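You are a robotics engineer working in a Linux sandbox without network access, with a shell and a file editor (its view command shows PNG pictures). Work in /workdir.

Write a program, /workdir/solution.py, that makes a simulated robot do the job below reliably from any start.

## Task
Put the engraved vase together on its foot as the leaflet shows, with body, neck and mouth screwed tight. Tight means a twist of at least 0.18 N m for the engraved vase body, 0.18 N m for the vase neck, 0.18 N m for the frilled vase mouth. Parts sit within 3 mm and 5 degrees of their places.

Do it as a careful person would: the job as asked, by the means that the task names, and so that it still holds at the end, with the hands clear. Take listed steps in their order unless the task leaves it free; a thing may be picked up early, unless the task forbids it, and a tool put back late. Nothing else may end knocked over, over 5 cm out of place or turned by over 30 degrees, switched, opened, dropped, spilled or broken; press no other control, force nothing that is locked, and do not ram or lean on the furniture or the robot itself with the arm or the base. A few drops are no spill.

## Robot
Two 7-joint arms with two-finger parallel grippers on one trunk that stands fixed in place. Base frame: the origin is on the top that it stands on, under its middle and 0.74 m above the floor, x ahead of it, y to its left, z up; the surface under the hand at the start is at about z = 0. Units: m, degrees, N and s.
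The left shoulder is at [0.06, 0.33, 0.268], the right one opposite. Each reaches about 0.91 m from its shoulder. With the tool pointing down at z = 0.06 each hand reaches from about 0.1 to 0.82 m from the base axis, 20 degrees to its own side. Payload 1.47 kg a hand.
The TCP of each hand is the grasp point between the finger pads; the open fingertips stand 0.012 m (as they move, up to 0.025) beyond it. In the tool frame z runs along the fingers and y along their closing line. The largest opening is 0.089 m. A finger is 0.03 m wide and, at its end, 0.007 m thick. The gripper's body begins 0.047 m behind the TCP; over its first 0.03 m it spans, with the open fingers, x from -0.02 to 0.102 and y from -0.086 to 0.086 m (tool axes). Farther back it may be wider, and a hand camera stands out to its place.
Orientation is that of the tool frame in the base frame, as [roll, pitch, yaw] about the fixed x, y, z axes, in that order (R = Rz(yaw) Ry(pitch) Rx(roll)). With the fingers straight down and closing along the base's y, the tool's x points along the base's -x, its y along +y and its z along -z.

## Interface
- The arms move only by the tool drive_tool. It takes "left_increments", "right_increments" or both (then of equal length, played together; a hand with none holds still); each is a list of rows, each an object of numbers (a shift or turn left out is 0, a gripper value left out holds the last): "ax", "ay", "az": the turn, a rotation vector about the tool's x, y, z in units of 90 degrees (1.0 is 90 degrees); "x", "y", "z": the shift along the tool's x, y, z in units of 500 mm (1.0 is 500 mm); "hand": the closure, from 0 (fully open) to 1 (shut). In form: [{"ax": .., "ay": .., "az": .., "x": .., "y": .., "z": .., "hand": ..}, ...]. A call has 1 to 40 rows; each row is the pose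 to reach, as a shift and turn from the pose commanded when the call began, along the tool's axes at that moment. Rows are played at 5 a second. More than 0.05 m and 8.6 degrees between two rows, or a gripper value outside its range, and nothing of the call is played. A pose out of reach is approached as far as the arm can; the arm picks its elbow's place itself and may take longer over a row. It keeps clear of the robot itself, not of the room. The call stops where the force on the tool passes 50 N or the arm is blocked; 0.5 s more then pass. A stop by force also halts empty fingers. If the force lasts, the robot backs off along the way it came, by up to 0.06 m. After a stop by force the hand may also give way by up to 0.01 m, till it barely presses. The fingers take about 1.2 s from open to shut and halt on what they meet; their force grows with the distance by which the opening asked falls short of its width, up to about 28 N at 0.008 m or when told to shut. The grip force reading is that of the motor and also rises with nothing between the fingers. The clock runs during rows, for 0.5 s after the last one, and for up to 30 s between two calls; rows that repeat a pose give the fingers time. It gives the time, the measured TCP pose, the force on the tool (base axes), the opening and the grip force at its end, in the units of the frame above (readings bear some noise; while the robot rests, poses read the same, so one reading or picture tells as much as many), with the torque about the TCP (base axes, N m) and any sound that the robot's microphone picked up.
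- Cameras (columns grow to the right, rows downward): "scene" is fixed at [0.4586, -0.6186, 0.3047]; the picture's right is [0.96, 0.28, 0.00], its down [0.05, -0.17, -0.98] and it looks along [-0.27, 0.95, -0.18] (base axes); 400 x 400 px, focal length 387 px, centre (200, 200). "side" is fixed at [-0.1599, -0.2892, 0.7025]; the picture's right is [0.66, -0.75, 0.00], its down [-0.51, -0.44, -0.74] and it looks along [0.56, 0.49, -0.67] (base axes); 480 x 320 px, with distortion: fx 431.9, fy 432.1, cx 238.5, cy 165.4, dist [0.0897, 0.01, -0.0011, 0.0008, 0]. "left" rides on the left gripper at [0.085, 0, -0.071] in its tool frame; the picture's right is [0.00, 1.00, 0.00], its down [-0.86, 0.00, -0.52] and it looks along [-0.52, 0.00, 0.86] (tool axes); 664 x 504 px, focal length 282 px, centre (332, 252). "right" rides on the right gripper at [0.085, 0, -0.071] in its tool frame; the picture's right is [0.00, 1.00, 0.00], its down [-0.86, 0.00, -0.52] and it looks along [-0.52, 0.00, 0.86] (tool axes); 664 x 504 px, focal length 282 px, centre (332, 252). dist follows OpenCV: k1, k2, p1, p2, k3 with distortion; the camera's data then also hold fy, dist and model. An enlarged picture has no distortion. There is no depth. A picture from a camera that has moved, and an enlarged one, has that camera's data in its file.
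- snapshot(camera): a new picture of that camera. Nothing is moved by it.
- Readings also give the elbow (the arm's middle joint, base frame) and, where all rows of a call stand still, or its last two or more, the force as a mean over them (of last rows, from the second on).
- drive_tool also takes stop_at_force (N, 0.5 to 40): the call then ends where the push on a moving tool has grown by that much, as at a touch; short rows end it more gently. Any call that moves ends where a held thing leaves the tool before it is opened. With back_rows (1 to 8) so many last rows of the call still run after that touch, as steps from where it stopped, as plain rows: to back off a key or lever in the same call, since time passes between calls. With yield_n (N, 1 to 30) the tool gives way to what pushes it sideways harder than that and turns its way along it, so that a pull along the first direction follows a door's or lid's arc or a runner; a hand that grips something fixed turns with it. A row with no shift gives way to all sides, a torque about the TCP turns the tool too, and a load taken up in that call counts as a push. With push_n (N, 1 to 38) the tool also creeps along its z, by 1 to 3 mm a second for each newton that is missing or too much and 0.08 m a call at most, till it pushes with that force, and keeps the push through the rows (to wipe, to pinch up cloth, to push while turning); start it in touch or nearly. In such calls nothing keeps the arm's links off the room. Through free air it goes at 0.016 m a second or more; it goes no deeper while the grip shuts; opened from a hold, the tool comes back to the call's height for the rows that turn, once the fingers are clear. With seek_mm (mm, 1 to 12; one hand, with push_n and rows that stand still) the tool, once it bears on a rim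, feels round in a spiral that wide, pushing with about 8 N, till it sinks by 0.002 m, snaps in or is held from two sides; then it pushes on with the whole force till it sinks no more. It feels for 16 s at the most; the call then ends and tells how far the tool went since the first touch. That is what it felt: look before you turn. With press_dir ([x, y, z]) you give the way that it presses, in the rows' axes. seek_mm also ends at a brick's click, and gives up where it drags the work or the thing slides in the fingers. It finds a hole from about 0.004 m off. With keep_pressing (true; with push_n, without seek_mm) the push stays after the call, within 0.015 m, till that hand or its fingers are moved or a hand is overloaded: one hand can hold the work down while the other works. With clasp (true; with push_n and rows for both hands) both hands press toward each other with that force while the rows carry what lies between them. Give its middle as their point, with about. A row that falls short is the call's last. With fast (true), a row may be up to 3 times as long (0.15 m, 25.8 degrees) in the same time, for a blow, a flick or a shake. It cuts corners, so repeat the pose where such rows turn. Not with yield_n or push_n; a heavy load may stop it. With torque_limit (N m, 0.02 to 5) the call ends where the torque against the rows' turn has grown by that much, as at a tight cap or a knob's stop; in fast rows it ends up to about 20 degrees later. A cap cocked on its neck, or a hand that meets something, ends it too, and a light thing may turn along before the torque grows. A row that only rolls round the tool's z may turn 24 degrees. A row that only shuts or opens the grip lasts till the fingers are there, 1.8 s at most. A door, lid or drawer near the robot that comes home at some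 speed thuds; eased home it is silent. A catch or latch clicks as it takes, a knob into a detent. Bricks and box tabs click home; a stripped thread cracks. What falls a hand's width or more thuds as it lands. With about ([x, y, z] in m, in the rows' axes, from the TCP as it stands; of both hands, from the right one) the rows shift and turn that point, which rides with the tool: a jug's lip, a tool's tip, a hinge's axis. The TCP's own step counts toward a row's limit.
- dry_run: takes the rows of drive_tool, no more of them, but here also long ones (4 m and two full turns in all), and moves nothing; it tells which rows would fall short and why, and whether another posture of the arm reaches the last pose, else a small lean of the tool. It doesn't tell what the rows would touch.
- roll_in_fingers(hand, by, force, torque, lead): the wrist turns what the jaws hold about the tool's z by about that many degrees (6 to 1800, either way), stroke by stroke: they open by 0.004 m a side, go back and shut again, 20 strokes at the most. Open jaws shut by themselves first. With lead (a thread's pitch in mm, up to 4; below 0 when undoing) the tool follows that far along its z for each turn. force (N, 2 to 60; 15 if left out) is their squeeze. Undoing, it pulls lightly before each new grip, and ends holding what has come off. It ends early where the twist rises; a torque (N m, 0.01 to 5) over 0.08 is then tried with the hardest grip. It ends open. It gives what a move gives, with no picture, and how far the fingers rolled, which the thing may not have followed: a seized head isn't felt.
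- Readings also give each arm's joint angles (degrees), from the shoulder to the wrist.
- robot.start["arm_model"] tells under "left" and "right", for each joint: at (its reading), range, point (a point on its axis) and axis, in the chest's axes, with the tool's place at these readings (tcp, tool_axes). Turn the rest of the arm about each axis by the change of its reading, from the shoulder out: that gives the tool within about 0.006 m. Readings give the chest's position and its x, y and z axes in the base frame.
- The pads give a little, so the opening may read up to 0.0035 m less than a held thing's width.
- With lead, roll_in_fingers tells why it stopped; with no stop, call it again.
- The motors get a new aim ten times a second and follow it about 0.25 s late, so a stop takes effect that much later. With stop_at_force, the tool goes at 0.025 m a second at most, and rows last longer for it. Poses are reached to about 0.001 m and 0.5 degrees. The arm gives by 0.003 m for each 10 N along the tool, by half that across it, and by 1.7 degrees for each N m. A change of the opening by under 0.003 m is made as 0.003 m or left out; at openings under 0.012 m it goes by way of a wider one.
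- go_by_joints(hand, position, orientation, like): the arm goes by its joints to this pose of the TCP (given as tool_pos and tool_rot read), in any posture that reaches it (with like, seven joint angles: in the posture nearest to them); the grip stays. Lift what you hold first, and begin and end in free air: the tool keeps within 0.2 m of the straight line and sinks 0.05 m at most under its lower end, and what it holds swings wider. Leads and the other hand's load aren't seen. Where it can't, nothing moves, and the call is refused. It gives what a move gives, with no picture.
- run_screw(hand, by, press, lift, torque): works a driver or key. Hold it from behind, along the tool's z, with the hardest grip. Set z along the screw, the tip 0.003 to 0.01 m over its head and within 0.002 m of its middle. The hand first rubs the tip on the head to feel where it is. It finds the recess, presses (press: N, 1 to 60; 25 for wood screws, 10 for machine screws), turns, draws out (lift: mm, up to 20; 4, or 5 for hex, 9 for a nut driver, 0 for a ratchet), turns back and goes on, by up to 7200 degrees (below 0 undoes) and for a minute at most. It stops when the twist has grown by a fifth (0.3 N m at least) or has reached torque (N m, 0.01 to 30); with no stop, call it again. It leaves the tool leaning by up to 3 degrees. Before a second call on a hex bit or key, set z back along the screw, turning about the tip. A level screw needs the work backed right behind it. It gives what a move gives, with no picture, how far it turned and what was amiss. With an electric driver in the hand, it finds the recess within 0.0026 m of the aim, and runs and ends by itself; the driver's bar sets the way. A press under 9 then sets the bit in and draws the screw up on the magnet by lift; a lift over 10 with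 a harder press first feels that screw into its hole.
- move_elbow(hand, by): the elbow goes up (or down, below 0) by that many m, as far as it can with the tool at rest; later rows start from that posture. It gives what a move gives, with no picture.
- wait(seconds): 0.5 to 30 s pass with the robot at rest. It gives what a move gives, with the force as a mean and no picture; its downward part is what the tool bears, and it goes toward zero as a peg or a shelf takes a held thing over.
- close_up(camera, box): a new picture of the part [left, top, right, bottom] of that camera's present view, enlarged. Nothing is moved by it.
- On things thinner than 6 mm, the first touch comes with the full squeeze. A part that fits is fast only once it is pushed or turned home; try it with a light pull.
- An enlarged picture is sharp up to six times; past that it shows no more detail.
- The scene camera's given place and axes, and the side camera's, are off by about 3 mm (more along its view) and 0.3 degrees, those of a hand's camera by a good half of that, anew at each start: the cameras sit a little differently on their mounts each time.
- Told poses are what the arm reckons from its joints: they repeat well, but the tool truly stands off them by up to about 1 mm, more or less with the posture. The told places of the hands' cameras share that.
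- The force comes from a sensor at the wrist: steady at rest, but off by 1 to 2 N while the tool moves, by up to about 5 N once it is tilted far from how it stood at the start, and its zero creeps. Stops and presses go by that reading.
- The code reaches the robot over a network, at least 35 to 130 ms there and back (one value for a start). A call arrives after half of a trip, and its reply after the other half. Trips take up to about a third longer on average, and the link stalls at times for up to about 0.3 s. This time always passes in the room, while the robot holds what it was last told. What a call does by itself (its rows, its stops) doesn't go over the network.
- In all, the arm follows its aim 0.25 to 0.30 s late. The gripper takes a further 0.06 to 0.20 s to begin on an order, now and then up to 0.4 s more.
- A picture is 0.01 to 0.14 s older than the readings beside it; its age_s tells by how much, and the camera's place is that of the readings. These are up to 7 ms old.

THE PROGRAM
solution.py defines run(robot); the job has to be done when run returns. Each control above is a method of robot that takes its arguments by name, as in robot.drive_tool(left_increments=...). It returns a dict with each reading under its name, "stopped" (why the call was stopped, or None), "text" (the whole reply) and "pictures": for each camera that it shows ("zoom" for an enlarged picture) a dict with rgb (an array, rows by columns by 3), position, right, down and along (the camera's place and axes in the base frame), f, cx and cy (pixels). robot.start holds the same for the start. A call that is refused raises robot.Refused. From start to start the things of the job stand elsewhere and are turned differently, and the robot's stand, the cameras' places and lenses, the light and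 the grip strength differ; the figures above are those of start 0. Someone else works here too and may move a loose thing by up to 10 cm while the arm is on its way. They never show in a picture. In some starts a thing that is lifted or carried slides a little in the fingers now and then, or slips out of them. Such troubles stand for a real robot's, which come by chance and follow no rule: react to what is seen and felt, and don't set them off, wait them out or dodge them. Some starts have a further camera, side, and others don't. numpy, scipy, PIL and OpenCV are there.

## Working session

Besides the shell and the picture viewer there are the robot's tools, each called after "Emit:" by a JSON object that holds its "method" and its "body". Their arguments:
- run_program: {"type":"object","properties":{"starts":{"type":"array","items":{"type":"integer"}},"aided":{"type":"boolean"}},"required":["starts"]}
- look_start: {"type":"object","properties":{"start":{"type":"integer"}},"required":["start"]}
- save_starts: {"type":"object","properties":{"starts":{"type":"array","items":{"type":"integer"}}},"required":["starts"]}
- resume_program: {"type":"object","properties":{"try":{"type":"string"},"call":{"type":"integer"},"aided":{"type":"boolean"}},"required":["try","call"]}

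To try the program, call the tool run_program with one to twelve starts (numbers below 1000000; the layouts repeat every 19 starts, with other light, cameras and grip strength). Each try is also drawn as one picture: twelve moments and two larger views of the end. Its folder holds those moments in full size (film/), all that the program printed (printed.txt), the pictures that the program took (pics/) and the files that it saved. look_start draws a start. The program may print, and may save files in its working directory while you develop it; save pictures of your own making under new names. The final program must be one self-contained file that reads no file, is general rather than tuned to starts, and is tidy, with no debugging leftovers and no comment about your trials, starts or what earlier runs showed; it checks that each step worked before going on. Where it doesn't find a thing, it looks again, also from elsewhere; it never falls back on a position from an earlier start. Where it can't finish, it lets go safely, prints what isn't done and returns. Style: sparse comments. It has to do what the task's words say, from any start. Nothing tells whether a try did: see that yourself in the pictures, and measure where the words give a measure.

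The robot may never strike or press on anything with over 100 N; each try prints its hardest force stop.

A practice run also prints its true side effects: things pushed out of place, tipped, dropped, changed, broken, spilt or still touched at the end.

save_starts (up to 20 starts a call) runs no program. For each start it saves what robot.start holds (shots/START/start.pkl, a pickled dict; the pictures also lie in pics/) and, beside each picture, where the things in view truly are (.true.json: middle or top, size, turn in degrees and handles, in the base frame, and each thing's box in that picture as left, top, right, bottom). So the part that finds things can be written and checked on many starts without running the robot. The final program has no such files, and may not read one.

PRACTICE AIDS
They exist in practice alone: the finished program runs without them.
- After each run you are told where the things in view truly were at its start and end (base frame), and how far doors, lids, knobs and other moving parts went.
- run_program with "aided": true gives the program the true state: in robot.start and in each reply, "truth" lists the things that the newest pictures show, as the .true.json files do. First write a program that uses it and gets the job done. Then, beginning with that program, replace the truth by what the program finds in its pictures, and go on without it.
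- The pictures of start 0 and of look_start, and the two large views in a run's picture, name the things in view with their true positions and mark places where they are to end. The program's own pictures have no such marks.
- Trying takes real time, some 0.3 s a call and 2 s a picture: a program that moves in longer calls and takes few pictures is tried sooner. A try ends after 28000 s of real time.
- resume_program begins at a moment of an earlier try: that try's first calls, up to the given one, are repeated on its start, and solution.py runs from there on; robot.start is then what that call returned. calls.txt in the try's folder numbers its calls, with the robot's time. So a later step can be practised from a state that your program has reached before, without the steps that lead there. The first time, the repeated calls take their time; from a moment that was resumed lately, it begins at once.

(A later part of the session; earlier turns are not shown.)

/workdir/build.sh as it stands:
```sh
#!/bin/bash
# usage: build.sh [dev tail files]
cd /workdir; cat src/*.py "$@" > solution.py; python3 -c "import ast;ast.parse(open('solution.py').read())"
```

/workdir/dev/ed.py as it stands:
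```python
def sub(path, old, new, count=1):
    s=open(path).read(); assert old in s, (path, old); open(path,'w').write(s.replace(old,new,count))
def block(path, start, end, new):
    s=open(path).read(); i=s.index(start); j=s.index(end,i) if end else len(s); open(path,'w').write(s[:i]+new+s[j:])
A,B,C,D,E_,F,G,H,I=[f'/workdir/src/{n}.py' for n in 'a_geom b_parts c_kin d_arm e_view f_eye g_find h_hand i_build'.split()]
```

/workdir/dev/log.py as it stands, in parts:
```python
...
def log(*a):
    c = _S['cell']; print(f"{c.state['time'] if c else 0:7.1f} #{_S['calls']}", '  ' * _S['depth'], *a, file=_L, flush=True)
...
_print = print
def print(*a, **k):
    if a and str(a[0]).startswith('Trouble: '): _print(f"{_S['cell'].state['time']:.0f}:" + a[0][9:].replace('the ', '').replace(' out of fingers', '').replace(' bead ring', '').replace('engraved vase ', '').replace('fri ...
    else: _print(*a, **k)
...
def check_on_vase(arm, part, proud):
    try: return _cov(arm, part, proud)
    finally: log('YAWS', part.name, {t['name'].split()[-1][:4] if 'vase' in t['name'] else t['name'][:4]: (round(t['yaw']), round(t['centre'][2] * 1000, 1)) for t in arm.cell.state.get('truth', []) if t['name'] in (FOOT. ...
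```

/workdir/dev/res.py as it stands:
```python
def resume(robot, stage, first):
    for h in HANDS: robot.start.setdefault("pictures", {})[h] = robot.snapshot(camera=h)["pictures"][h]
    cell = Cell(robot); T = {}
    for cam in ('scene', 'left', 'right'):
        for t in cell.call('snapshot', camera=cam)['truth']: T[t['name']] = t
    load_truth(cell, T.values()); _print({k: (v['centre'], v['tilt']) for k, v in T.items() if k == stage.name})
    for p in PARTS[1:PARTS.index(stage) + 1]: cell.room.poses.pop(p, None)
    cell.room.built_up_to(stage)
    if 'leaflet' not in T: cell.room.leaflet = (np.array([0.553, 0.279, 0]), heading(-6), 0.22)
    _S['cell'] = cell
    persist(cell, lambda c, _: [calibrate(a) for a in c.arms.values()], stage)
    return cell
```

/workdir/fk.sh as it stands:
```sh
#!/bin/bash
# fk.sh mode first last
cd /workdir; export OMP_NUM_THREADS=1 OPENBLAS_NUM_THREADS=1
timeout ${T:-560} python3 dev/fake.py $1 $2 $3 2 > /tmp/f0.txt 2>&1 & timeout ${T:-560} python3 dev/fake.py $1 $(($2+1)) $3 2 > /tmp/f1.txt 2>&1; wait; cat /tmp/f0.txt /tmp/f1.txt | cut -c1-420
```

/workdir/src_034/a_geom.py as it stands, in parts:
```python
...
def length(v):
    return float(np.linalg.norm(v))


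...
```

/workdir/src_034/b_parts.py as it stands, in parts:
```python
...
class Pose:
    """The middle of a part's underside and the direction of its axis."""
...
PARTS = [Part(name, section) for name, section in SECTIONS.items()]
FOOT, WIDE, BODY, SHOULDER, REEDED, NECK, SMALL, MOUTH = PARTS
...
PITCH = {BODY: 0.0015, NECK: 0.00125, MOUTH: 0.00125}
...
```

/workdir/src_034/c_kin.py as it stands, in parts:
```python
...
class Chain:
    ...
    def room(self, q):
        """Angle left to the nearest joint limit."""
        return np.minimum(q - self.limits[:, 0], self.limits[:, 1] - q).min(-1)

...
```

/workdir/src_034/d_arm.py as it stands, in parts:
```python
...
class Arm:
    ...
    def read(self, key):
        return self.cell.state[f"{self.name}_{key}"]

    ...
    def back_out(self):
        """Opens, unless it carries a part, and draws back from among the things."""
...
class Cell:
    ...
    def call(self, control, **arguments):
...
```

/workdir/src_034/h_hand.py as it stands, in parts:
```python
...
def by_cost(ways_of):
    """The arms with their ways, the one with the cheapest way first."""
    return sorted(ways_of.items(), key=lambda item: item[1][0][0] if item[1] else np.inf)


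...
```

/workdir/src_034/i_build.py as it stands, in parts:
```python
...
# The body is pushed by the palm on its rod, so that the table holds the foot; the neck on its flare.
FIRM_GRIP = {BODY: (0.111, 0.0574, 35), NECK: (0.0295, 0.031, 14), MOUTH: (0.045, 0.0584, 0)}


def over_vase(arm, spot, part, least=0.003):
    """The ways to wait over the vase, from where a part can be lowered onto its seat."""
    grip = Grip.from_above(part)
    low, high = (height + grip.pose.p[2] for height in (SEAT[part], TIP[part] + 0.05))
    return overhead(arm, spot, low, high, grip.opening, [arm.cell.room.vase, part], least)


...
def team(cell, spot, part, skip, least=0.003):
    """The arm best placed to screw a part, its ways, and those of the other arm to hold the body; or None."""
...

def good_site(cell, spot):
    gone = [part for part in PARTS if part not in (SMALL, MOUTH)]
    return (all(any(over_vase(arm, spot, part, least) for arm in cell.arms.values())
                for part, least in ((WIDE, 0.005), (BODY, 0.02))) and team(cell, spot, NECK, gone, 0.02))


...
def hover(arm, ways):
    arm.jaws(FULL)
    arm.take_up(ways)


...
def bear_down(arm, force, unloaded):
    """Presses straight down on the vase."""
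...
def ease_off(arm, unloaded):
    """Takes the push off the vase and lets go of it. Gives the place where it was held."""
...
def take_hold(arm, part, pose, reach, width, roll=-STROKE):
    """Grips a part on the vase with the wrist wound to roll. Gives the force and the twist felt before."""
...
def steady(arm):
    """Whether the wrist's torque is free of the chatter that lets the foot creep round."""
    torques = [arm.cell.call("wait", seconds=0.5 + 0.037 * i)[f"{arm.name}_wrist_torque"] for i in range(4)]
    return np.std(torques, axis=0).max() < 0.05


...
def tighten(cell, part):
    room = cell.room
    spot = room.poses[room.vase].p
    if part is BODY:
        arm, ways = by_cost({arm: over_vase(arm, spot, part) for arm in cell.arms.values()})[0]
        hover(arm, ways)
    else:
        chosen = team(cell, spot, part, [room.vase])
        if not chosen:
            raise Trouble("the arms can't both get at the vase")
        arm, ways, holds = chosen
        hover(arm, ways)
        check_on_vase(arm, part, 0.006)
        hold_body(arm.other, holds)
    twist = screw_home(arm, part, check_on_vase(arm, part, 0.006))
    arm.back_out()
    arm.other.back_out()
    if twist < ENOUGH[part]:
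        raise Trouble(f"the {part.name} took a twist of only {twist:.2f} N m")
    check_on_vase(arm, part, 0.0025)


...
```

```bash
cd /workdir && cat lg.sh; grep -n "screw_home\|draw_tight" runs/034_start206/log.txt | head -20; awk '$1>255 && $1<330' runs/034_start206/log.txt | cut -c1-210 | sed 's/  */ /g' | head -60; cat dev/e9.py
```

```text
#!/bin/bash
# lg.sh RUN : outline of a log ; lg.sh RUN from to : calls between sim times
f=/workdir/runs/$1/log.txt
if [ -z "$2" ]; then grep -v '^ *[0-9.]* #[0-9]* *\. ' $f | grep -v '> survey\|> scan\|> fetch\|> site\|< {\|> calib' | sed 's/   */ /g; s/ centre .* true/ true/; s/engraved vase //; s/ bead ring//;s/frilled vase //' | cut -c1-${W:-170}
else awk -v a=$2 -v b=$3 '$1>=a && $1<=b' $f | sed 's/   */ /g; s/stopped in row/STOP/; s/(left hand)//; s/(right hand)//; s/the force on the tool changed.*/force/; s/the torque grew.*/torque/; s/stop_at_force/saf/; s/torque_limit/tl/; s/ drive//; s/, /,/g' | cut -c1-${W:-220}; fi
137:  219.9 #141    > screw_home left engraved vase body ([339.  336.   30.5] [ 0.004 -0.001  1.   ])
208:  312.3 #219      > draw_tight left 4.166666666666667e-06 0.01
265:  367.0 #279      > draw_tight left 4.166666666666667e-06 0.01
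347:  444.3 #368      > draw_tight left 4.166666666666667e-06 0.01
421:  513.3 #445    < screw_home 0.21
437:  527.9 #458    > screw_home left engraved vase body ([349.1 334.5  26.7] [ 0.003 -0.002  1.   ])
501:  599.6 #533      > draw_tight left 4.166666666666667e-06 -0.02
565:  660.6 #604      > draw_tight left 4.166666666666667e-06 -0.01
597:  686.7 #635    < screw_home 0.25
746:  879.0 #770    > screw_home left vase neck ([357.6 337.2 173.9] [0.002 0.003 1.   ])
777:  936.0 #804      > draw_tight left 3.4722222222222224e-06 -0.01
805:  959.2 #831    < screw_home 0.33
933: 1145.9 #948    > screw_home left frilled vase mouth ([357.  337.5 211.2] [-0.004  0.009  1.   ])
959: 1194.2 #977      > draw_tight left 3.4722222222222224e-06 0.0
978: 1210.1 #995    < screw_home 0.34
 258.0 #162 . l drive n18 d=[0. 0. 0.] az=260.0 {'push_n': 6} -> [342.7 334. 142.5] [-179.9, 0.3, -145.1] j7=130 F=[1.8, -1.7, 5.0] T=[-0.07, -0.08, 0.04] w=56.7 g=27.5 
 258.8 #163 . l drive n1 d=[-0.1 -0.6 -1.4] az=0.0 -> [342.7 334. 142.5] [-179.9, 0.2, -145.1] j7=130 F=[2.0, -0.6, 2.0] T=[-0.12, -0.2, 0.0] w=56.7 g=28.1 
 259.9 #164 . l drive n1 d=[0. 0. 0.] az=0.0 w=75 -> [341.9 334.2 141.3] [-179.9, 0.2, -145.1] j7=130 F=[-0.2, 0.1, 0.6] T=[-0.02, -0.02, 0.01] w=75.2 g=0.2 
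 260.7 #165 . l drive n1 d=[-0. -0. -4.] az=0.0 -> [341.5 334.3 145.6] [-179.9, 0.2, -145.1] j7=130 F=[-0.2, 0.4, 0.5] T=[-0.07, -0.04, 0.01] w=75.2 g=0.0 
 263.9 #166 . l drive n13 d=[0. 0. 0.] az=-259.8 -> [341.6 334.6 145.3] [-179.8, 0.1, 114.7] j7=-101 F=[-0.2, 0.2, 0.7] T=[-0.02, -0.03, 0.0] w=75.2 g=0.0 
 264.6 #167 . l drive n1 d=[-1. 0.7 -0. ] az=-0.0 w=75 -> [342.3 333.2 145.5] [179.9, -0.3, 114.5] j7=-101 F=[-0.2, 0.1, 0.7] T=[-0.02, -0.02, 0.01] w=75.2 g=0.0 
 265.4 #168 . l drive n1 d=[0.5 0.7 3. ] az=0.0 {'stop_at_force': 5} -> [343.5 333.8 142.2] [179.9, -0.3, 114.5] j7=-101 F=[-0.2, 0.1, 0.3] T=[-0.03, -0.02, 0.01] w=75.2 g=0.0 
 266.7 #169 . l drive n1 d=[0. 0. 0.] az=0.0 w=45 -> [343.1 333.7 142.3] [179.9, -0.3, 114.5] j7=-101 F=[-1.6, -0.5, 0.9] T=[-0.03, -0.01, 0.01] w=56.7 g=28.4 
 268.3 #170 . l drive n5 d=[0. 0. 0.] az=70.0 {'push_n': 6} -> [344.7 334.4 142. ] [179.8, -0.5, 44.6] j7=-39 F=[-1.0, 2.4, 5.1] T=[0.09, 0.01, 0.04] w=56.7 g=27.5 
 269.1 #171 . l drive n1 d=[ 0.2 -0.4 -1.4] az=0.0 -> [344.2 335.2 142. ] [179.5, -0.4, 44.6] j7=-38 F=[1.5, 1.5, 2.5] T=[0.0, -0.17, 0.0] w=56.7 g=27.5 
 270.2 #172 . l drive n1 d=[0. 0. 0.] az=0.0 w=75 -> [343. 334.9 140.6] [-180.0, -0.3, 44.6] j7=-39 F=[-0.3, 0.3, 0.5] T=[-0.05, -0.04, 0.01] w=74.9 g=0.0 
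 271.0 #173 . l drive n1 d=[ 0. -0. -4.] az=0.0 -> [343.2 335. 144.7] [-180.0, -0.3, 44.6] j7=-39 F=[-0.1, 0.1, 0.5] T=[-0.02, -0.02, 0.01] w=75.2 g=0.1 
 272.5 #174 . l drive n5 d=[0. 0. 0.] az=-91.3 -> [343.4 334.6 144.2] [179.7, 0.1, 136.1] j7=-120 F=[0.0, 0.4, 0.4] T=[-0.05, 0.0, 0.0] w=75.2 g=0.1 
 273.3 #175 . l drive n1 d=[-1.1 0.8 0. ] az=-0.0 w=75 -> [344.5 334.5 144.6] [-179.7, -0.1, 135.9] j7=-120 F=[0.0, 0.4, 0.6] T=[-0.06, 0.0, 0.01] w=75.2 g=0.0 
 274.3 #176 . l drive n2 d=[-0.2 0.1 6.7] az=0.0 {'stop_at_force': 5} -> [345. 334.6 137.8] [-179.7, -0.1, 135.9] j7=-120 F=[-0.6, -0.2, 0.3] T=[0.02, -0.09, 0.01] w=75.2 g=0.0 
 275.8 #177 . l drive n1 d=[0. 0. 0.] az=0.0 w=45 -> [345.1 334.7 137.9] [-179.7, -0.1, 135.9] j7=-120 F=[0.6, 1.1, 1.0] T=[-0.02, -0.03, 0.01] w=56.7 g=27.9 
 276.6 #178 . l drive n1 d=[0. 0.4 2. ] az=0.0 -> [345.5 334.9 137.8] [-179.5, -0.1, 135.9] j7=-120 F=[-1.1, 1.6, 5.1] T=[-0.12, 0.07, -0.02] w=56.7 g=28.1 
 277.3 #179 . l drive n1 d=[ 0.5 -0.2 2. ] az=0.0 -> [345.5 335.1 137.5] [180.0, 0.1, 135.8] j7=-120 F=[-1.4, 0.3, 8.9] T=[-0.23, 0.09, 0.01] w=56.7 g=27.8 
 278.1 #180 . l drive n1 d=[ 0.2 -0.6 2. ] az=0.0 -> [345.5 334.8 137.6] [180.0, -0.1, 135.8] j7=-120 F=[-2.8, 2.0, 11.5] T=[-0.06, -0.03, 0.01] w=56.7 g=27.1 
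 278.9 #181 . l drive n1 d=[ 0.8 -0.3 2. ] az=-0.0 -> [345.3 335. 137.2] [-179.8, 0.0, 135.7] j7=-119 F=[-2.7, 1.3, 14.8] T=[-0.03, 0.01, -0.03] w=56.7 g=28.2 
 279.6 #182 . l drive n1 d=[ 0.4 -0.4 2. ] az=-0.0 -> [345.5 334.6 136.6] [-179.9, 0.1, 135.7] j7=-119 F=[-1.9, 0.1, 17.3] T=[-0.04, 0.16, -0.04] w=56.7 g=28.0 
 280.4 #183 . l drive n1 d=[ 0.6 -0.3 2. ] az=-0.0 -> [345.5 334.6 136.5] [-179.9, 0.0, 135.7] j7=-119 F=[-4.8, -0.3, 23.0] T=[0.02, -0.19, 0.04] w=56.7 g=27.9 
 281.1 #184 . l drive n1 d=[ 0.9 -0.8 2. ] az=-0.0 -> [345.5 334.6 136.5] [-179.9, 0.1, 135.7] j7=-119 F=[-3.4, -1.2, 24.6] T=[0.14, 0.04, -0.01] w=56.7 g=27.9 
 281.9 #185 . l drive n1 d=[ 0.6 -0.7 2. ] az=-0.0 -> [345.5 334.6 136.5] [-179.8, 0.0, 135.6] j7=-119 F=[-3.9, 0.6, 27.9] T=[-0.09, -0.32, -0.04] w=56.7 g=28.1 
 282.7 #186 . l drive n1 d=[ 0.9 -0.5 2. ] az=-0.0 -> [345.6 334.6 136.5] [-179.8, 0.0, 135.6] j7=-119 F=[-4.1, 0.1, 30.6] T=[-0.24, -0.41, 0.01] w=56.7 g=27.8 
 283.4 #187 . l drive n1 d=[ 1. -0.7 1.4] az=-0.0 -> [345.3 334.6 136.5] [-179.9, 0.1, 135.5] j7=-119 F=[2.4, -1.5, 30.3] T=[-0.41, 0.28, -0.01] w=56.7 g=27.7 
 284.2 #188 . l drive n1 d=[-0.4 0.2 1.5] az=-0.0 -> [345.9 334.7 136.5] [-179.8, -0.1, 135.9] j7=-120 F=[-3.9, -1.7, 35.7] T=[-0.23, -0.58, 0.0] w=56.7 g=27.8 
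 289.4 #193 . l drive n1 d=[ 0. -0.2 -3. ] az=0.0 -> [345.7 334.8 136.5] [-179.8, -0.2, 135.9] j7=-120 F=[-4.1, 2.3, 33.6] T=[0.08, -0.37, 0.04] w=56.7 g=28.1 
 290.1 #194 . l drive n1 d=[ 1. -0.3 -3. ] az=0.0 -> [345.3 334.9 136.5] [-179.8, -0.2, 135.9] j7=-120 F=[6.9, -0.7, 20.8] T=[-0.05, -0.23, 0.03] w=56.7 g=27.7 
 290.9 #195 . l drive n1 d=[-1.3 1. -3. ] az=0.0 -> [345.4 334.9 136.5] [-179.8, -0.3, 135.9] j7=-120 F=[5.1, 0.5, 16.0] T=[-0.12, -0.4, -0.02] w=56.7 g=27.9 
 291.7 #196 . l drive n1 d=[-0.8 0.9 -3. ] az=0.0 -> [345.2 335. 136.5] [-179.8, -0.2, 135.8] j7=-120 F=[4.6, -1.9, 12.9] T=[-0.04, -0.26, 0.0] w=56.7 g=27.9 
 292.4 #197 . l drive n1 d=[-1.3 0.5 -3. ] az=0.0 -> [345.3 334.9 136.5] [-179.8, -0.3, 135.8] j7=-120 F=[4.3, -0.3, 7.4] T=[-0.07, -0.37, -0.01] w=56.7 g=27.2 
 293.2 #198 . l drive n1 d=[-0.9 0.7 -2.1] az=-0.0 -> [344.7 335.2 136.4] [-179.8, -0.3, 135.9] j7=-120 F=[1.8, 1.5, 3.6] T=[0.03, -0.45, -0.01] w=56.7 g=27.5 
 294.3 #199 . l drive n1 d=[0. 0. 0.] az=0.0 w=75 -> [343.6 335. 136.9] [-179.0, -0.6, 135.8] j7=-120 F=[1.6, -0.7, 6.1] T=[0.01, 0.06, 0.01] w=74.9 g=0.2 
 295.1 #200 . l drive n1 d=[ 0. -0.1 -4. ] az=0.0 -> [342. 334.9 137.6] [-178.8, -0.6, 135.8] j7=-120 F=[-0.2, 0.2, 0.3] T=[-0.02, -0.03, 0.01] w=75.2 g=0.1 
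 296.5 #201 . l drive n4 d=[0. 0. 0.] az=79.5 -> [343.1 334.6 138.3] [-178.9, 0.9, 56.4] j7=-49 F=[0.3, 0.0, 0.4] T=[-0.01, 0.03, 0.01] w=75.2 g=0.0 
 297.2 #202 . l drive n1 d=[ 1.5 1.9 -0.1] az=-0.0 w=75 -> [344.9 334.9 138. ] [180.0, 0.0, 56.3] j7=-49 F=[-0.3, 0.1, 0.4] T=[-0.01, -0.03, 0.01] w=75.2 g=0.1 
 298.0 #203 . l drive n1 d=[0.2 0.6 0.1] az=0.0 {'stop_at_force': 5} -> [344.9 335.2 138. ] [180.0, 0.0, 56.3] j7=-49 F=[-0.3, 0.2, 0.4] T=[-0.03, -0.04, 0.01] w=75.2 g=0.1 
 299.4 #204 . l drive n1 d=[0. 0. 0.] az=0.0 w=45 -> [345.3 335.1 138.2] [180.0, 0.0, 56.3] j7=-49 F=[-1.2, 0.8, 0.6] T=[-0.02, -0.03, 0.0] w=56.7 g=27.9 
 300.1 #205 . l drive n1 d=[-0. -0.2 2. ] az=0.0 -> [345.5 335.1 138.1] [180.0, 0.1, 56.3] j7=-49 F=[-2.8, 1.1, 5.1] T=[-0.06, 0.05, -0.01] w=56.7 g=28.2 
 300.9 #206 . l drive n1 d=[-0.2 -0.7 2. ] az=-0.0 -> [345.5 335.5 138. ] [179.8, -0.1, 56.3] j7=-49 F=[-3.3, 0.8, 8.4] T=[-0.05, 0.01, 0.0] w=56.7 g=28.4 
 301.6 #207 . l drive n1 d=[-0.7 -0.5 2. ] az=0.0 -> [345.8 335.1 137.9] [179.6, -0.3, 56.3] j7=-49 F=[-3.2, 1.8, 11.7] T=[-0.05, -0.05, -0.02] w=56.7 g=28.3 
 302.4 #208 . l drive n1 d=[-0.3 -1.1 2. ] az=-0.0 -> [345.3 335.5 136.9] [179.9, 0.2, 56.2] j7=-49 F=[-3.5, 1.2, 14.1] T=[-0.06, -0.02, -0.02] w=56.7 g=27.7 
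 303.2 #209 . l drive n1 d=[-0.5 -0.4 2. ] az=0.0 -> [345.1 335.7 136.7] [179.9, 0.2, 56.3] j7=-49 F=[-4.5, 1.3, 17.6] T=[-0.08, -0.01, -0.01] w=56.3 g=27.9 
 303.9 #210 . l drive n1 d=[-0.7 -0.3 2. ] az=0.0 -> [345. 335.1 136.7] [179.9, -0.1, 56.3] j7=-49 F=[-4.4, 2.6, 19.8] T=[-0.21, 0.17, 0.0] w=56.3 g=28.0 
 304.7 #211 . l drive n1 d=[ 0.1 -0.7 2. ] az=-0.0 -> [344.8 335.7 136.5] [179.7, 0.0, 56.2] j7=-48 F=[-5.6, 1.9, 23.7] T=[-0.31, 0.17, -0.03] w=56.3 g=27.5 
 305.5 #212 . l drive n1 d=[-0.5 -0.3 2. ] az=0.0 -> [345.3 335.5 136.6] [179.9, 0.0, 56.1] j7=-49 F=[-7.2, 2.6, 30.0] T=[-0.2, 0.15, -0.01] w=56.3 g=28.2 
 306.3 #213 . l drive n1 d=[-0.7 -1.2 1.6] az=-0.0 -> [345.2 335.2 136.6] [179.9, -0.2, 56.5] j7=-49 F=[-5.3, 3.5, 31.3] T=[-0.26, 0.22, 0.05] w=56.3 g=28.0 
 307.1 #214 . l drive n1 d=[-0. -1.1 1.2] az=0.0 -> [344.7 335.8 136.5] [179.6, -0.1, 56.5] j7=-49 F=[-6.7, 0.1, 33.4] T=[-0.23, -0.24, -0.06] w=56.3 g=27.7 
 307.9 #215 . l drive n1 d=[-1. -0.2 0.6] az=-0.0 -> [345.1 335.5 136.6] [179.8, -0.1, 56.5] j7=-49 F=[-5.2, 3.2, 34.3] T=[-0.33, -0.21, -0.01] w=56.3 g=28.2 
 312.3 #219 > draw_tight left 4.166666666666667e-06 0.01
 313.3 #220 . l drive n2 d=[0. 0. 0.] az=6.0 -> [345. 335.6 136.5] [179.7, -0.1, 50.3] j7=-43 F=[-3.8, 3.0, 33.3] T=[-0.48, -0.27, 0.03] w=56.3 g=27.9 
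 314.3 #221 . l drive n2 d=[0. 0. 0.] az=6.0 -> [345.1 335.6 136.5] [179.6, -0.1, 44.4] j7=-38 F=[-3.0, 3.7, 32.7] T=[-0.39, -0.21, 0.03] w=56.3 g=27.6 
 315.2 #222 . l drive n2 d=[0. 0. 0.] az=6.0 -> [345.1 335.7 136.4] [179.6, -0.1, 38.5] j7=-32 F=[-3.2, 2.7, 33.0] T=[-0.47, -0.16, 0.03] w=56.3 g=28.2 
 316.2 #223 . l drive n2 d=[0. 0. 0.] az=6.0 -> [345.1 335.6 136.4] [179.6, -0.1, 32.5] j7=-27 F=[-3.1, 3.1, 32.9] T=[-0.48, -0.15, 0.02] w=56.3 g=27.8 
 317.2 #224 . l drive n2 d=[0. 0. 0.] az=6.0 -> [345.1 335.6 136.4] [179.6, -0.1, 26.7] j7=-22 F=[-3.5, 2.5, 32.7] T=[-0.37, -0.23, 0.04] w=56.3 g=28.2 
 318.1 #225 . l drive n2 d=[0. 0. 0.] az=6.0 -> [345.4 335.9 136.5] [179.6, -0.1, 20.7] j7=-16 F=[-5.2, 1.5, 34.7] T=[-0.15, -0.41, -0.03] w=56.3 g=28.1 
 319.1 #226 . l drive n2 d=[0. 0. 0.] az=6.0 -> [346.8 335.3 136.5] [179.8, -0.3, 14.8] j7=-12 F=[3.0, 3.6, 30.0] T=[-0.51, 0.01, 0.12] w=56.3 g=28.6 
 319.9 #227 . l drive n1 d=[0. 0. 0.] az=3.0 -> [347.7 335.2 136.4] [179.6, -0.1, 11.9] j7=-9 F=[0.8, 0.5, 30.9] T=[-0.02, -0.43, 0.21] w=56.3 g=27.7 
 320.6 #228 . l drive n1 d=[0. 0. 0.] az=3.0 -> [347.7 335.1 136.4] [179.7, -0.1, 9.1] j7=-6 F=[2.9, -0.2, 29.8] T=[-0.7, -0.02, 0.23] w=56.3 g=27.5 
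def run(robot):
    for h in HANDS: robot.start.setdefault("pictures", {})[h] = robot.snapshot(camera=h)["pictures"][h]
    cell = Cell(robot); arm = cell.arms['left']; part = BODY
    reach, width, force = FIRM_GRIP[part]
    def yaws():
        t = cell.call('snapshot', camera='scene')['truth']
        d = {x['name'].split()[-1]: x['yaw'] for x in t if x['name'] in (FOOT.name, BODY.name, WIDE.name)}
        return f"{(d['body']-d['foot'])%360:.0f}"
    arm.line(np.r_[arm.p[:2], SEAT[part] + reach])
    un = np.array(arm.read('force')); t0 = arm.read('wrist_torque')[2]
    arm.jaws(width - 0.012)
    def setpush(f):
        p, z = arm.p, arm.R[:, 2]
        for _ in range(20):
            felt = np.array(arm.read('force')) - un
            if abs(felt[2] - f) < 1.5: break
            lean(arm, -np.clip(0.0003 * (f - felt[2]), -0.002, 0.002), felt, p, z)
    for f in (35, 22, 12, 42):
        setpush(35)
        for i in range(12): arm.roll(-2.0, 3, -2 * PITCH[part] / 360)
        setpush(f); o = []
        for i in range(14):
            arm.roll(2.0, 3, 2 * PITCH[part] / 360); o.append(f"{(arm.read('wrist_torque')[2] - t0)*100:.0f}({yaws()})")
        print(f, round(arm.read('force')[2]), ' '.join(o))
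        arm.roll(-4.0, 3)
```

```bash
cd /workdir && sed -n 595,606p runs/034_start206/log.txt | cut -c1-150 | sed 's/  */ /g'; sed -n 419,428p runs/034_start206/log.txt | cut -c1-150| sed 's/  */ /g'; grep -n "" runs/034_start206/calls.txt | sed -n '636,642p' | cut -c1-150
cat > dev/e12.py <<'E'
def run(robot):
    cell = resume(robot, BODY, BODY); part = BODY
    reach, width, force = FIRM_GRIP[part]
    def yaws():
        t = cell.call('snapshot', camera='scene')['truth']
        d = {x['name'].split()[-1]: x['yaw'] for x in t if x['name'] in (FOOT.name, BODY.name)}
        return (d['body'] - d['foot']) % 360
    y0 = yaws(); _print('rel', y0)
    spot = cell.room.poses[cell.room.vase].p
    for name in ('right', 'left'):
        arm = cell.arms[name]
        ways = over_vase(arm, spot, part)
        if not ways: _print(name, 'no way'); continue
        hover(arm, ways)
        pose = check_on_vase(arm, part, 0.006)
        for roll, f in ((0, 30), (-80, 22)):
            un = take_hold(arm, part, pose, reach, width, roll)
            bear_down(arm, f, un[0]); st = steady(arm); o = []
            for d in [-3.0] * 9 + [3.0] * 12:
                arm.roll(d, 3, d * PITCH[part] / 360); o.append(f"{(arm.read('wrist_torque')[2] - un[1])*100:.0f}({(y0 - yaws() + 180) % 360 - 180:.0f})")
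            _print(name, roll, f, st, ' '.join(o))
            p = ease_off(arm, un[0]); pose = Pose(np.r_[p[:2], pose.p[2]])
        arm.back_out()
E
./build.sh dev/util.py dev/log.py dev/res.py dev/e12.py
```

```text
 686.0 #634 . l drive n1 d=[0. 0. 0.] az=0.0 w=75 -> [354.7 334.8 136.5] [179.5, 0.5, -31.0] j7=20 F=[1.7, 0.7, 2.5] T=[-0.09, 0.09, -0.01] w=7
 686.7 #635 . l drive n1 d=[-0. 0. -4.] az=0.0 -> [354.1 334.5 139.2] [179.5, 0.5, -31.0] j7=20 F=[0.2, 0.8, 0.1] T=[-0.12, 0.03, -0.01] w=75.
 686.7 #635 < screw_home 0.25
 687.5 #636 . l drive n1 d=[0. 0. 0.] az=0.0 w=75 -> [354.1 334.5 139.2] [179.5, 0.4, -31.0] j7=20 F=[0.1, 0.7, 0.0] T=[-0.1, 0.0, -0.01] w=75.9 
 688.9 #637 . l drive n4 d=[ 0. 0. -90.5] az=0.0 -> [355.1 334. 229.8] [179.6, 0.4, -31.0] j7=19 F=[0.7, 0.9, 0.1] T=[-0.12, 0.07, -0.01] w
 689.8 #638 . l drive n2 d=[0. 0. 0.] az=-39.2 -> [354.9 334.4 229.3] [-180.0, 0.8, 8.5] j7=-15 F=[0.1, 0.4, -0.2] T=[-0.06, 0.01, -0.02] w=75.
 691.6 #640 . l drive n6 d=[0. 0. 0.] az=-114.8 -> [355.2 334.9 229.4] [-179.3, 0.0, 123.2] j7=-117 F=[0.2, 0.3, -0.2] T=[-0.05, 0.02, -0.01] w
 691.6 #641 [20] look_down engraved vase body ([355.2 335.1 26.3] [ 0.003 -0.002 1. ]) [0.52, 0.52, 0.52] centre [355.4 334.9 104.3] true 
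 691.6 #641 YAWS engraved vase body {}
 691.6 #641 > put_on vase shoulder
 691.6 #641 > fetch vase shoulder 
 691.6 #641 > pick left vase shoulder 
 512.6 #444 . l drive n1 d=[0. 0. 0.] az=0.0 w=75 -> [349. 334.9 136.5] [179.6, 0.1, -1.9] j7=5 F=[0.5, -0.9, 4.6] T=[-0.04, 0.04, -0.01] w=75
 513.3 #445 . l drive n1 d=[-0. 0. -4.] az=0.0 -> [348.4 334.7 138.6] [179.5, 0.2, -1.8] j7=5 F=[0.1, 0.3, -0.2] T=[-0.04, 0.0, 0.0] w=75.2 g=
 513.3 #445 < screw_home 0.21
 514.1 #446 . l drive n1 d=[0. 0. 0.] az=0.0 w=75 -> [348.7 334.7 138.7] [179.5, 0.2, -1.8] j7=5 F=[0.0, 0.3, -0.2] T=[-0.04, -0.01, -0.01] w=75.
 515.5 #447 . l drive n4 d=[ -0. -0. -91.] az=0.0 -> [348.4 336. 230.3] [179.5, 0.1, -1.8] j7=5 F=[0.3, 0.6, 0.2] T=[-0.08, 0.02, -0.02] w=75.2
 515.5 #447 !! tighten Trouble('the engraved vase body took a twist of only 0.21 N m') 
 515.5 #447 > recover engraved vase body the engraved vase body took a twist of only 0.21 N m
 515.5 #447 > survey 
 517.3 #448 . l go_by -> [340. 99.4 439.9] [179.8, -8.0, 0.0] j7=-42 F=[0.2, 0.5, 0.0] T=[-0.08, 0.02, -0.01] w=75.2 g=0.1 
 517.3 #449 > scan left 
636:636 687.5 s drive_tool
637:637 688.9 s drive_tool
638:638 689.8 s drive_tool
639:639 689.9 s close_up
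640:640 691.6 s drive_tool
641:641 691.7 s close_up
642:642 694.0 s drive_tool
```

Emit:
{"method": "resume_program", "body": {"try": "034_start206", "call": 447, "aided": true}}

```text
start 206: the program ran to its end; ended at 659 s after 184 calls; force stops 0; side effects: none; picture: runs/035_start206/film.png
truly, at the start (base frame, m): vase foot middle [0.337, 0.336, 0.019], turned 121.0 degrees; wide bead ring middle [0.505, 0.296, 0.006], turned -146.0 degrees; vase shoulder middle [0.495, 0.088, 0.013], turned -178.0 degrees; reeded bead ring middle [0.482, 0.461, 0.005], turned 137.0 degrees; small bead ring middle [0.203, 0.136, 0.006], turned -94.0 degrees; engraved vase body middle [0.395, 0.158, 0.025], turned -88.0 degrees; vase neck middle [0.272, 0.227, 0.013], turned -65.0 degrees; frilled vase mouth middle [0.169, 0.264, 0.02], turned 142.0 degrees; leaflet middle [0.661, 0.314, 0.133], turned -91.0 degrees; polished show vase middle [0.705, 0.76, 0.201], turned -90.0 degrees
truly, at the end (base frame, m): vase foot middle [0.349, 0.334, 0.019], turned -84.0 degrees; wide bead ring middle [0.349, 0.334, 0.022], turned -162.0 degrees; vase shoulder middle [0.495, 0.088, 0.013], turned -178.0 degrees; reeded bead ring middle [0.482, 0.461, 0.005], turned 137.0 degrees; small bead ring middle [0.203, 0.136, 0.006], turned -94.0 degrees; engraved vase body middle [0.349, 0.334, 0.105], turned -84.0 degrees; vase neck middle [0.272, 0.227, 0.013], turned -65.0 degrees; frilled vase mouth middle [0.169, 0.264, 0.02], turned 142.0 degrees; leaflet middle [0.661, 0.314, 0.133], turned -91.0 degrees; dented tin middle [0.325, -1.05, 0.024], turned -90.0 degrees
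{'engraved vase body': ([0.349, 0.334, 0.105], 0)}
rel 0.0
right no way
left 0 30 False -11(1) 1(1) -9(1) -17(1) -20(1) -15(1) 3(1) -15(1) -1(0) 8(0) -15(0) 7(0) -13(0) 3(0) 6(0) 16(0) -3(0) 10(0) 13(0) -3(0) -6(0)
left -80 22 True -4(1) -13(0) -17(0) -18(0) -21(0) -17(0) -17(0) -12(0) -16(0) 11(1) -9(0) 18(1) 11(0) 11(1) 10(1) 16(1) 5(1) 8(1) 1(1) 7(1) -3(1)
```

```bash
cd /workdir && cat > dev/chat.py <<'E'
import re,glob,numpy as np,sys
rows=[]
for f in sorted(sum((glob.glob(f'/workdir/runs/{r}_*/log.txt') for r in sys.argv[1:]),[])):
    on=False
    for l in open(f):
        m=re.search(r'> screw_home (\w+) engraved vase body \(\[([^\]]*)\]',l)
        if m:
            on=True; arm=m.group(1); p=np.array(m.group(2).split(),float)[:2]/1000; n=0; T=[]; tz=[]; bears=0; g=0; prevF=0; t0=float(l.split()[0])
        elif on:
            if '> draw_tight' in l: n+=1
            m=re.search(r'az=([\d.-]+) .*F=\[([^\]]*)\] T=\[([^\]]*)\] w=[\d.]+ g=([\d.]+)',l)
            if m:
                F=eval(m.group(2)); t=eval(m.group(3))
                if F[2]>27 and prevF<=27: bears+=1
                if F[2]>27 or F[2]<10: prevF=F[2]
                if F[2]>25: T.append(t); g=float(m.group(4))
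            if '< screw_home' in l:
                on=False; base=np.array([0.06,0.33 if arm=='left' else -0.33]); T=np.array(T)
                d=np.median(np.linalg.norm(np.diff(T[:,:2],axis=0),axis=1)) if len(T)>2 else 0
                rows.append((np.linalg.norm(p-base),f.split('/')[-2],arm[0],p.round(2),'holds',bears,'draws',n,'jit',round(d,2),'g',g,'=>',l.split()[-1][:4]))
for r in sorted(rows,key=lambda r:r[0]): print(f'{r[0]:.3f}',*r[1:])
E
python3 dev/chat.py 021 026 029 031 034
```

```text
0.225 021_start13 r [ 0.14 -0.12] holds 1 draws 1 jit 0.08 g 25.9 => 0.32
0.227 034_start203 r [ 0.14 -0.12] holds 4 draws 4 jit 0.47 g 28.1 => 0.27
0.241 026_start102 l [0.3  0.34] holds 2 draws 2 jit 0.14 g 27.9 => 0.34
0.244 021_start7 l [0.3  0.34] holds 2 draws 2 jit 0.49 g 28.2 => 0.19
0.248 021_start7 l [0.31 0.34] holds 1 draws 1 jit 0.58 g 27.9 => 0.24
0.248 021_start7 l [0.31 0.34] holds 1 draws 1 jit 0.55 g 27.9 => 0.19
0.276 026_start111 l [0.34 0.34] holds 2 draws 2 jit 0.12 g 28.0 => 0.36
0.279 034_start206 l [0.34 0.34] holds 6 draws 3 jit 0.38 g 28.1 => 0.21
0.289 034_start206 l [0.35 0.33] holds 5 draws 2 jit 0.34 g 27.5 => 0.25
0.323 021_start6 l [0.34 0.18] holds 1 draws 1 jit 0.11 g 26.9 => 0.30
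0.331 034_start209 r [ 0.26 -0.06] holds 1 draws 1 jit 0.09 g 27.6 => 0.32
0.344 034_start200 l [0.23 0.03] holds 1 draws 1 jit 0.07 g 28.0 => 0.3
0.344 021_start10 l [0.23 0.03] holds 1 draws 1 jit 0.08 g 27.9 => 0.32
0.355 031_start104 l [0.41 0.26] holds 1 draws 1 jit 0.02 g 28.4 => 0.4
0.355 026_start104 l [0.41 0.26] holds 1 draws 1 jit 0.07 g 27.9 => 0.34
0.356 029_start104 l [0.41 0.26] holds 1 draws 1 jit 0.08 g 28.1 => 0.36
0.363 034_start204 l [0.42 0.27] holds 1 draws 1 jit 0.08 g 27.3 => 0.4
0.368 026_start109 l [0.42 0.28] holds 6 draws 5 jit 0.15 g 28.2 => 0.0
0.369 029_start112 l [0.4  0.19] holds 1 draws 1 jit 0.05 g 21.7 => 0.30
0.370 026_start112 l [0.4  0.19] holds 6 draws 5 jit 0.13 g 21.9 => 0.0
0.371 034_start207 l [0.4  0.19] holds 1 draws 1 jit 0.05 g 24.5 => 0.37
0.378 026_start112 l [0.41 0.19] holds 1 draws 1 jit 0.13 g 22.1 => 0.32
0.379 026_start109 l [0.44 0.28] holds 5 draws 5 jit 0.14 g 28.0 => 0.32
0.389 021_start1 l [0.39 0.12] holds 1 draws 1 jit 0.15 g 27.9 => 0.24
0.399 026_start107 r [0.2  0.04] holds 1 draws 1 jit 0.06 g 28.1 => 0.32
0.404 034_start202 r [0.2  0.05] holds 1 draws 1 jit 0.06 g 27.6 => 0.37
0.406 026_start113 l [0.44 0.18] holds 6 draws 6 jit 0.09 g 21.7 => 0.0
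0.407 034_start208 l [0.44 0.18] holds 1 draws 1 jit 0.08 g 28.0 => 0.39
0.411 026_start98 l [0.41 0.11] holds 1 draws 1 jit 0.07 g 27.9 => 0.33
0.413 026_start113 l [0.44 0.18] holds 3 draws 3 jit 0.1 g 21.9 => 0.36
0.416 021_start3 l [0.41 0.1 ] holds 1 draws 1 jit 0.08 g 27.5 => 0.33
0.427 021_start9 l [0.48 0.24] holds 1 draws 1 jit 0.13 g 27.0 => 0.29
0.460 021_start8 r [ 0.45 -0.08] holds 1 draws 1 jit 0.12 g 21.8 => 0.35
0.487 021_start5 r [0.23 0.13] holds 1 draws 1 jit 0.07 g 21.7 => 0.3
0.498 026_start106 r [0.24 0.14] holds 4 draws 4 jit 0.12 g 27.8 => 0.32
0.499 034_start201 r [0.24 0.14] holds 3 draws 2 jit 0.53 g 24.1 => 0.30
0.581 026_start110 r [0.31 0.2 ] holds 5 draws 5 jit 0.15 g 28.4 => 0.32
0.583 034_start205 r [0.31 0.2 ] holds 1 draws 1 jit 0.12 g 27.3 => 0.33
```

```bash
cd /workdir && for r in 202 203 204; do f=runs/034_start$r/log.txt; n=$(grep -n "fingers missed" $f | head -1 | cut -d: -f1); echo == $r; sed -n "$((n-6)),$((n))p" $f | sed 's/   */ /g; s/stop_at_force/saf/; s/, /,/g' | cut -c1-200; tail -n +$((n+1)) $f | grep -m3 "< {\|look_at" | sed 's/   */ /g' | cut -c1-220; done
```

```text
== 202
 332.9 #224 [20] look_at vase shoulder ([ 321.7 -175.9 0.3] [-0.002 -0.001 1. ]) [0.69] centre [ 321.7 -176. 12.7] true 
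 334.8 #225 . l drive n1 d=[-3.7 3.2 0.2] az=0.1 -> [ 320.8 -176.4 97.8] [-180.0,-0.2,-60.0] j7=-3 F=[-0.1,-0.2,0.5] T=[0.03,-0.03,0.02] w=79.2 g=0.0 
 334.8 #226 [21] look_at vase shoulder ([ 321.8 -175.6 0.3] [-0.001 -0.001 1. ]) [0.67] centre [ 321.8 -175.6 12.7] true 
 335.7 #227 . l drive n1 d=[-0.3 -1.2 20.1] az=-0.0 w=80 -> [ 322. -175.6 77.5] [-180.0,0.5,-59.9] j7=-2 F=[0.0,-0.2,0.4] T=[0.03,-0.01,0.01] w=79.2 g=0.0 
 339.0 #228 . l drive n13 d=[ 0.3 0.2 49.8] az=0.0 {'saf': 5} -> [ 321.5 -175.8 27.6] [-180.0,0.6,-60.0] j7=-3 F=[-0.2,-0.6,0.7] T=[0.06,-0.02,0.03] w=79.2 g=0.2 
 340.4 #229 . l drive n1 d=[0. 0. 0.] az=0.0 w=46 -> [ 321.5 -175.8 27.5] [-180.0,0.6,-60.0] j7=-3 F=[0.0,-0.2,0.5] T=[0.04,-0.02,0.03] w=45.9 g=0.1 
 340.4 #229 !! pick Trouble('the fingers missed the vase shoulder') 
 345.0 #237 < {'small bead': [339.9, 4.2], 'reeded bea': [374.3, 195.2], 'frilled va': [438.8, 95.7], 'vase neck': [245.5, -59.4], 'vase shoul': [376.5, -121.3]} [ 0.524 -0.072 0. ]
 353.1 #240 [22] look_at vase shoulder ([ 375.8 -120. -0.2] [-0. 0.002 1. ]) [0.68] centre [ 375.8 -120. 12.2] true 
 409.7 #272 [27] look_at reeded bead ring ([372.1 196.9 0.2] [0. 0.001 1. ]) [0.85] centre [372.1 196.9 4.9] true 
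== 203
 98.3 #59 . l go_by -> [351.5 31.8 240.8] [179.8,-2.0,-39.7] j7=-6 F=[0.0,0.0,-0.3] T=[-0.01,0.01,0.0] w=68.0 g=0.0 
 99.8 #60 . l go_by -> [420.1 -36.8 94.4] [180.0,0.4,-39.8] j7=-6 F=[0.0,0.2,-0.2] T=[-0.04,-0.01,0.0] w=68.0 g=0.1 
 99.8 #61 [3] look_at wide bead ring ([418.8 -36.1 -0.9] [-0.002 0.001 1. ]) [0.81] centre [418.8 -36.1 4.6] true 
 100.8 #62 . l drive n1 d=[-1.3 0.3 19.2] az=0.2 w=68 -> [418.5 -36.4 76. ] [-179.9,-0.5,-40.3] j7=-5 F=[-0.1,0.3,-0.1] T=[-0.05,-0.01,0.0] w=68.0 g=0.1 
 104.0 #63 . l drive n13 d=[-0.4 -0.3 50.8] az=0.0 {'saf': 5} -> [418.6 -36.3 25. ] [-179.9,-0.5,-40.3] j7=-6 F=[0.2,0.1,-0.2] T=[-0.02,0.03,-0.01] w=68.0 g=0.0 
 105.4 #64 . l drive n1 d=[0. 0. 0.] az=0.0 w=34 -> [418.6 -36.2 25. ] [-179.9,-0.5,-40.3] j7=-5 F=[0.3,0.2,-0.1] T=[-0.02,0.05,0.0] w=34.0 g=0.0 
 105.4 #64 !! pick Trouble('the fingers missed the wide bead ring') 
 109.7 #72 < {'reeded bea': [208.0, 100.8], 'engraved v': [287.6, 243.4], 'vase neck': [304.7, -24.1], 'frilled va': [364.3, 403.5], 'vase shoul': [432.8, 168.6], 'small bead': [334.1, -91.3], 'wide bead ': [416.0, 23.6]
 116.2 #75 [4] look_at wide bead ring ([416.1 23.5 0.3] [-0.002 -0. 1. ]) [0.8] centre [416.1 23.5 5.8] true 
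 161.5 #104 [9] look_at engraved vase body ([248.8 175.4 17.1] [0.49 0.867 0.089]) [0.65] centre [287.1 243. 24. ] true 
== 204
 118.5 #78 . l drive n1 d=[0. 0. 0.] az=0.0 w=68 -> [340. 99.7 440.1] [179.9,-8.0,0.0] j7=-43 F=[-0.4,0.1,-0.2] T=[-0.01,-0.06,-0.02] w=68.0 g=0.1 
 121.1 #79 . l go_by -> [428.5 136.3 94.9] [180.0,0.2,-79.9] j7=52 F=[0.1,-0.3,-0.2] T=[0.03,0.03,-0.01] w=68.0 g=0.1 
 121.1 #80 [6] look_at wide bead ring ([428.4 136.2 -0.5] [-0.001 0.001 1. ]) [0.78] centre [428.4 136.2 5. ] true 
 122.2 #81 . l drive n1 d=[ 0.1 0.1 19.7] az=0.1 w=68 -> [428.6 136.5 75.6] [179.9,-0.3,-79.8] j7=53 F=[-0.2,0.1,0.0] T=[-0.01,-0.03,-0.01] w=68.0 g=0.1 
 125.4 #82 . l drive n13 d=[-0. 0.1 50.4] az=0.0 {'saf': 5} -> [428.1 135.9 25.3] [179.9,-0.3,-79.9] j7=53 F=[0.1,-0.2,0.3] T=[0.03,0.03,-0.01] w=68.0 g=0.0 
 126.8 #83 . l drive n1 d=[0. 0. 0.] az=0.0 w=34 -> [428.1 135.9 25.2] [179.9,-0.3,-80.2] j7=53 F=[0.1,-0.4,0.1] T=[0.06,0.02,-0.02] w=33.9 g=0.0 
 126.8 #83 !! pick Trouble('the fingers missed the wide bead ring') 
 132.1 #90 < {'vase shoul': [208.2, -184.3], 'small bead': [367.6, -320.0], 'frilled va': [380.3, -61.3], 'reeded bea': [416.5, 181.5], 'vase foot': [417.5, 273.6], 'engraved v': [364.5, 387.8], 'vase neck': [428.5, -190
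 140.4 #93 [7] look_at wide bead ring ([454.8 47.9 -0.3] [ 0.002 -0. 1. ]) [0.75] centre [454.8 47.9 5.2] true 
 177.2 #119 [12] look_at engraved vase body ([443.9 386.7 17.3] [-0.995 0.02 0.097]) [0.72] centre [366.3 388.2 24.9] true 
```

```bash
cd /workdir && python3 - <<'E'
import sys; sys.path.insert(0,'dev')
from ed import *
sub(I,'''MOUTH: (0.045, 0.0584, 0)}
''','''MOUTH: (0.045, 0.0584, 0)}
PRESS_REACH = 0.32  # nearer to its base, an arm chatters when it pushes hard
''')
sub(I,'''def good_site(cell, spot):
    gone = [part for part in PARTS if part not in (SMALL, MOUTH)]
    return (all(any(over_vase(arm, spot, part, least) for arm in cell.arms.values())
                for part, least in ((WIDE, 0.005), (BODY, 0.02))) and team(cell, spot, NECK, gone, 0.02))
''','''def pressers(cell, spot, least=0.003):
    """The arms that are well placed to push on the body, with their ways."""
    return {arm: ways for arm in cell.arms.values()
            if length(spot - arm.base) > PRESS_REACH and (ways := over_vase(arm, spot, BODY, least))}


def good_site(cell, spot):
    gone = [part for part in PARTS if part not in (SMALL, MOUTH)]
    return (any(over_vase(arm, spot, WIDE, 0.005) for arm in cell.arms.values())
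            and pressers(cell, spot, 0.02) and team(cell, spot, NECK, gone, 0.02))
''')
sub(I,'''        arm, ways = by_cost({arm: over_vase(arm, spot, part) for arm in cell.arms.values()})[0]
        hover(arm, ways)
    else:''','''        ways = pressers(cell, spot) or {arm: over_vase(arm, spot, part) for arm in cell.arms.values()}
        arm, ways = by_cost(ways)[0]
        hover(arm, ways)
    else:''')
E
./fk.sh n 0 19
```

```text
0 0 19s moves 72 70 ['wide', 'body', 'neck', 'neck'] OK 1 
2 0 13s moves 68 71 ['body', 'neck'] OK 1 
4 0 22s moves 67 76 ['body', 'neck', 'neck'] OK 1 
6 0 37s moves 101 95 ['body', 'neck', 'neck', 'mouth'] OK 1 
8 0 49s moves 94 88 ['body', 'neck', 'neck'] OK 1 
10 0 20s moves 83 82 ['foot', 'body', 'neck'] OK 1 
12 0 23s moves 93 89 ['body', 'neck', 'neck'] OK 1 
14 0 11s moves 67 79 ['body', 'neck'] OK 1 
16 0 28s moves 90 85 ['foot', 'body', 'neck', 'neck', 'mouth'] OK 1 
18 0 19s moves 73 76 ['body', 'reeded', 'neck'] OK 1 
1 0 40s moves 94 88 ['body', 'neck'] OK 1 
3 0 48s moves 95 85 ['body', 'body', 'neck', 'neck'] OK 1 
5 0 20s moves 75 71 ['body', 'neck'] OK 1 
7 0 40s moves 83 90 ['foot', 'body', 'neck'] OK 1 
9 0 17s moves 63 72 ['body', 'neck'] OK 1 
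11 0 25s moves 95 93 ['body', 'reeded', 'neck'] OK 1 
13 0 21s moves 89 82 ['foot', 'body', 'neck', 'neck'] OK 1 
15 0 19s moves 77 78 ['body', 'shoulder', 'neck', 'mouth'] OK 1 
17 0 15s moves 68 66 ['body', 'neck'] OK 1 
```

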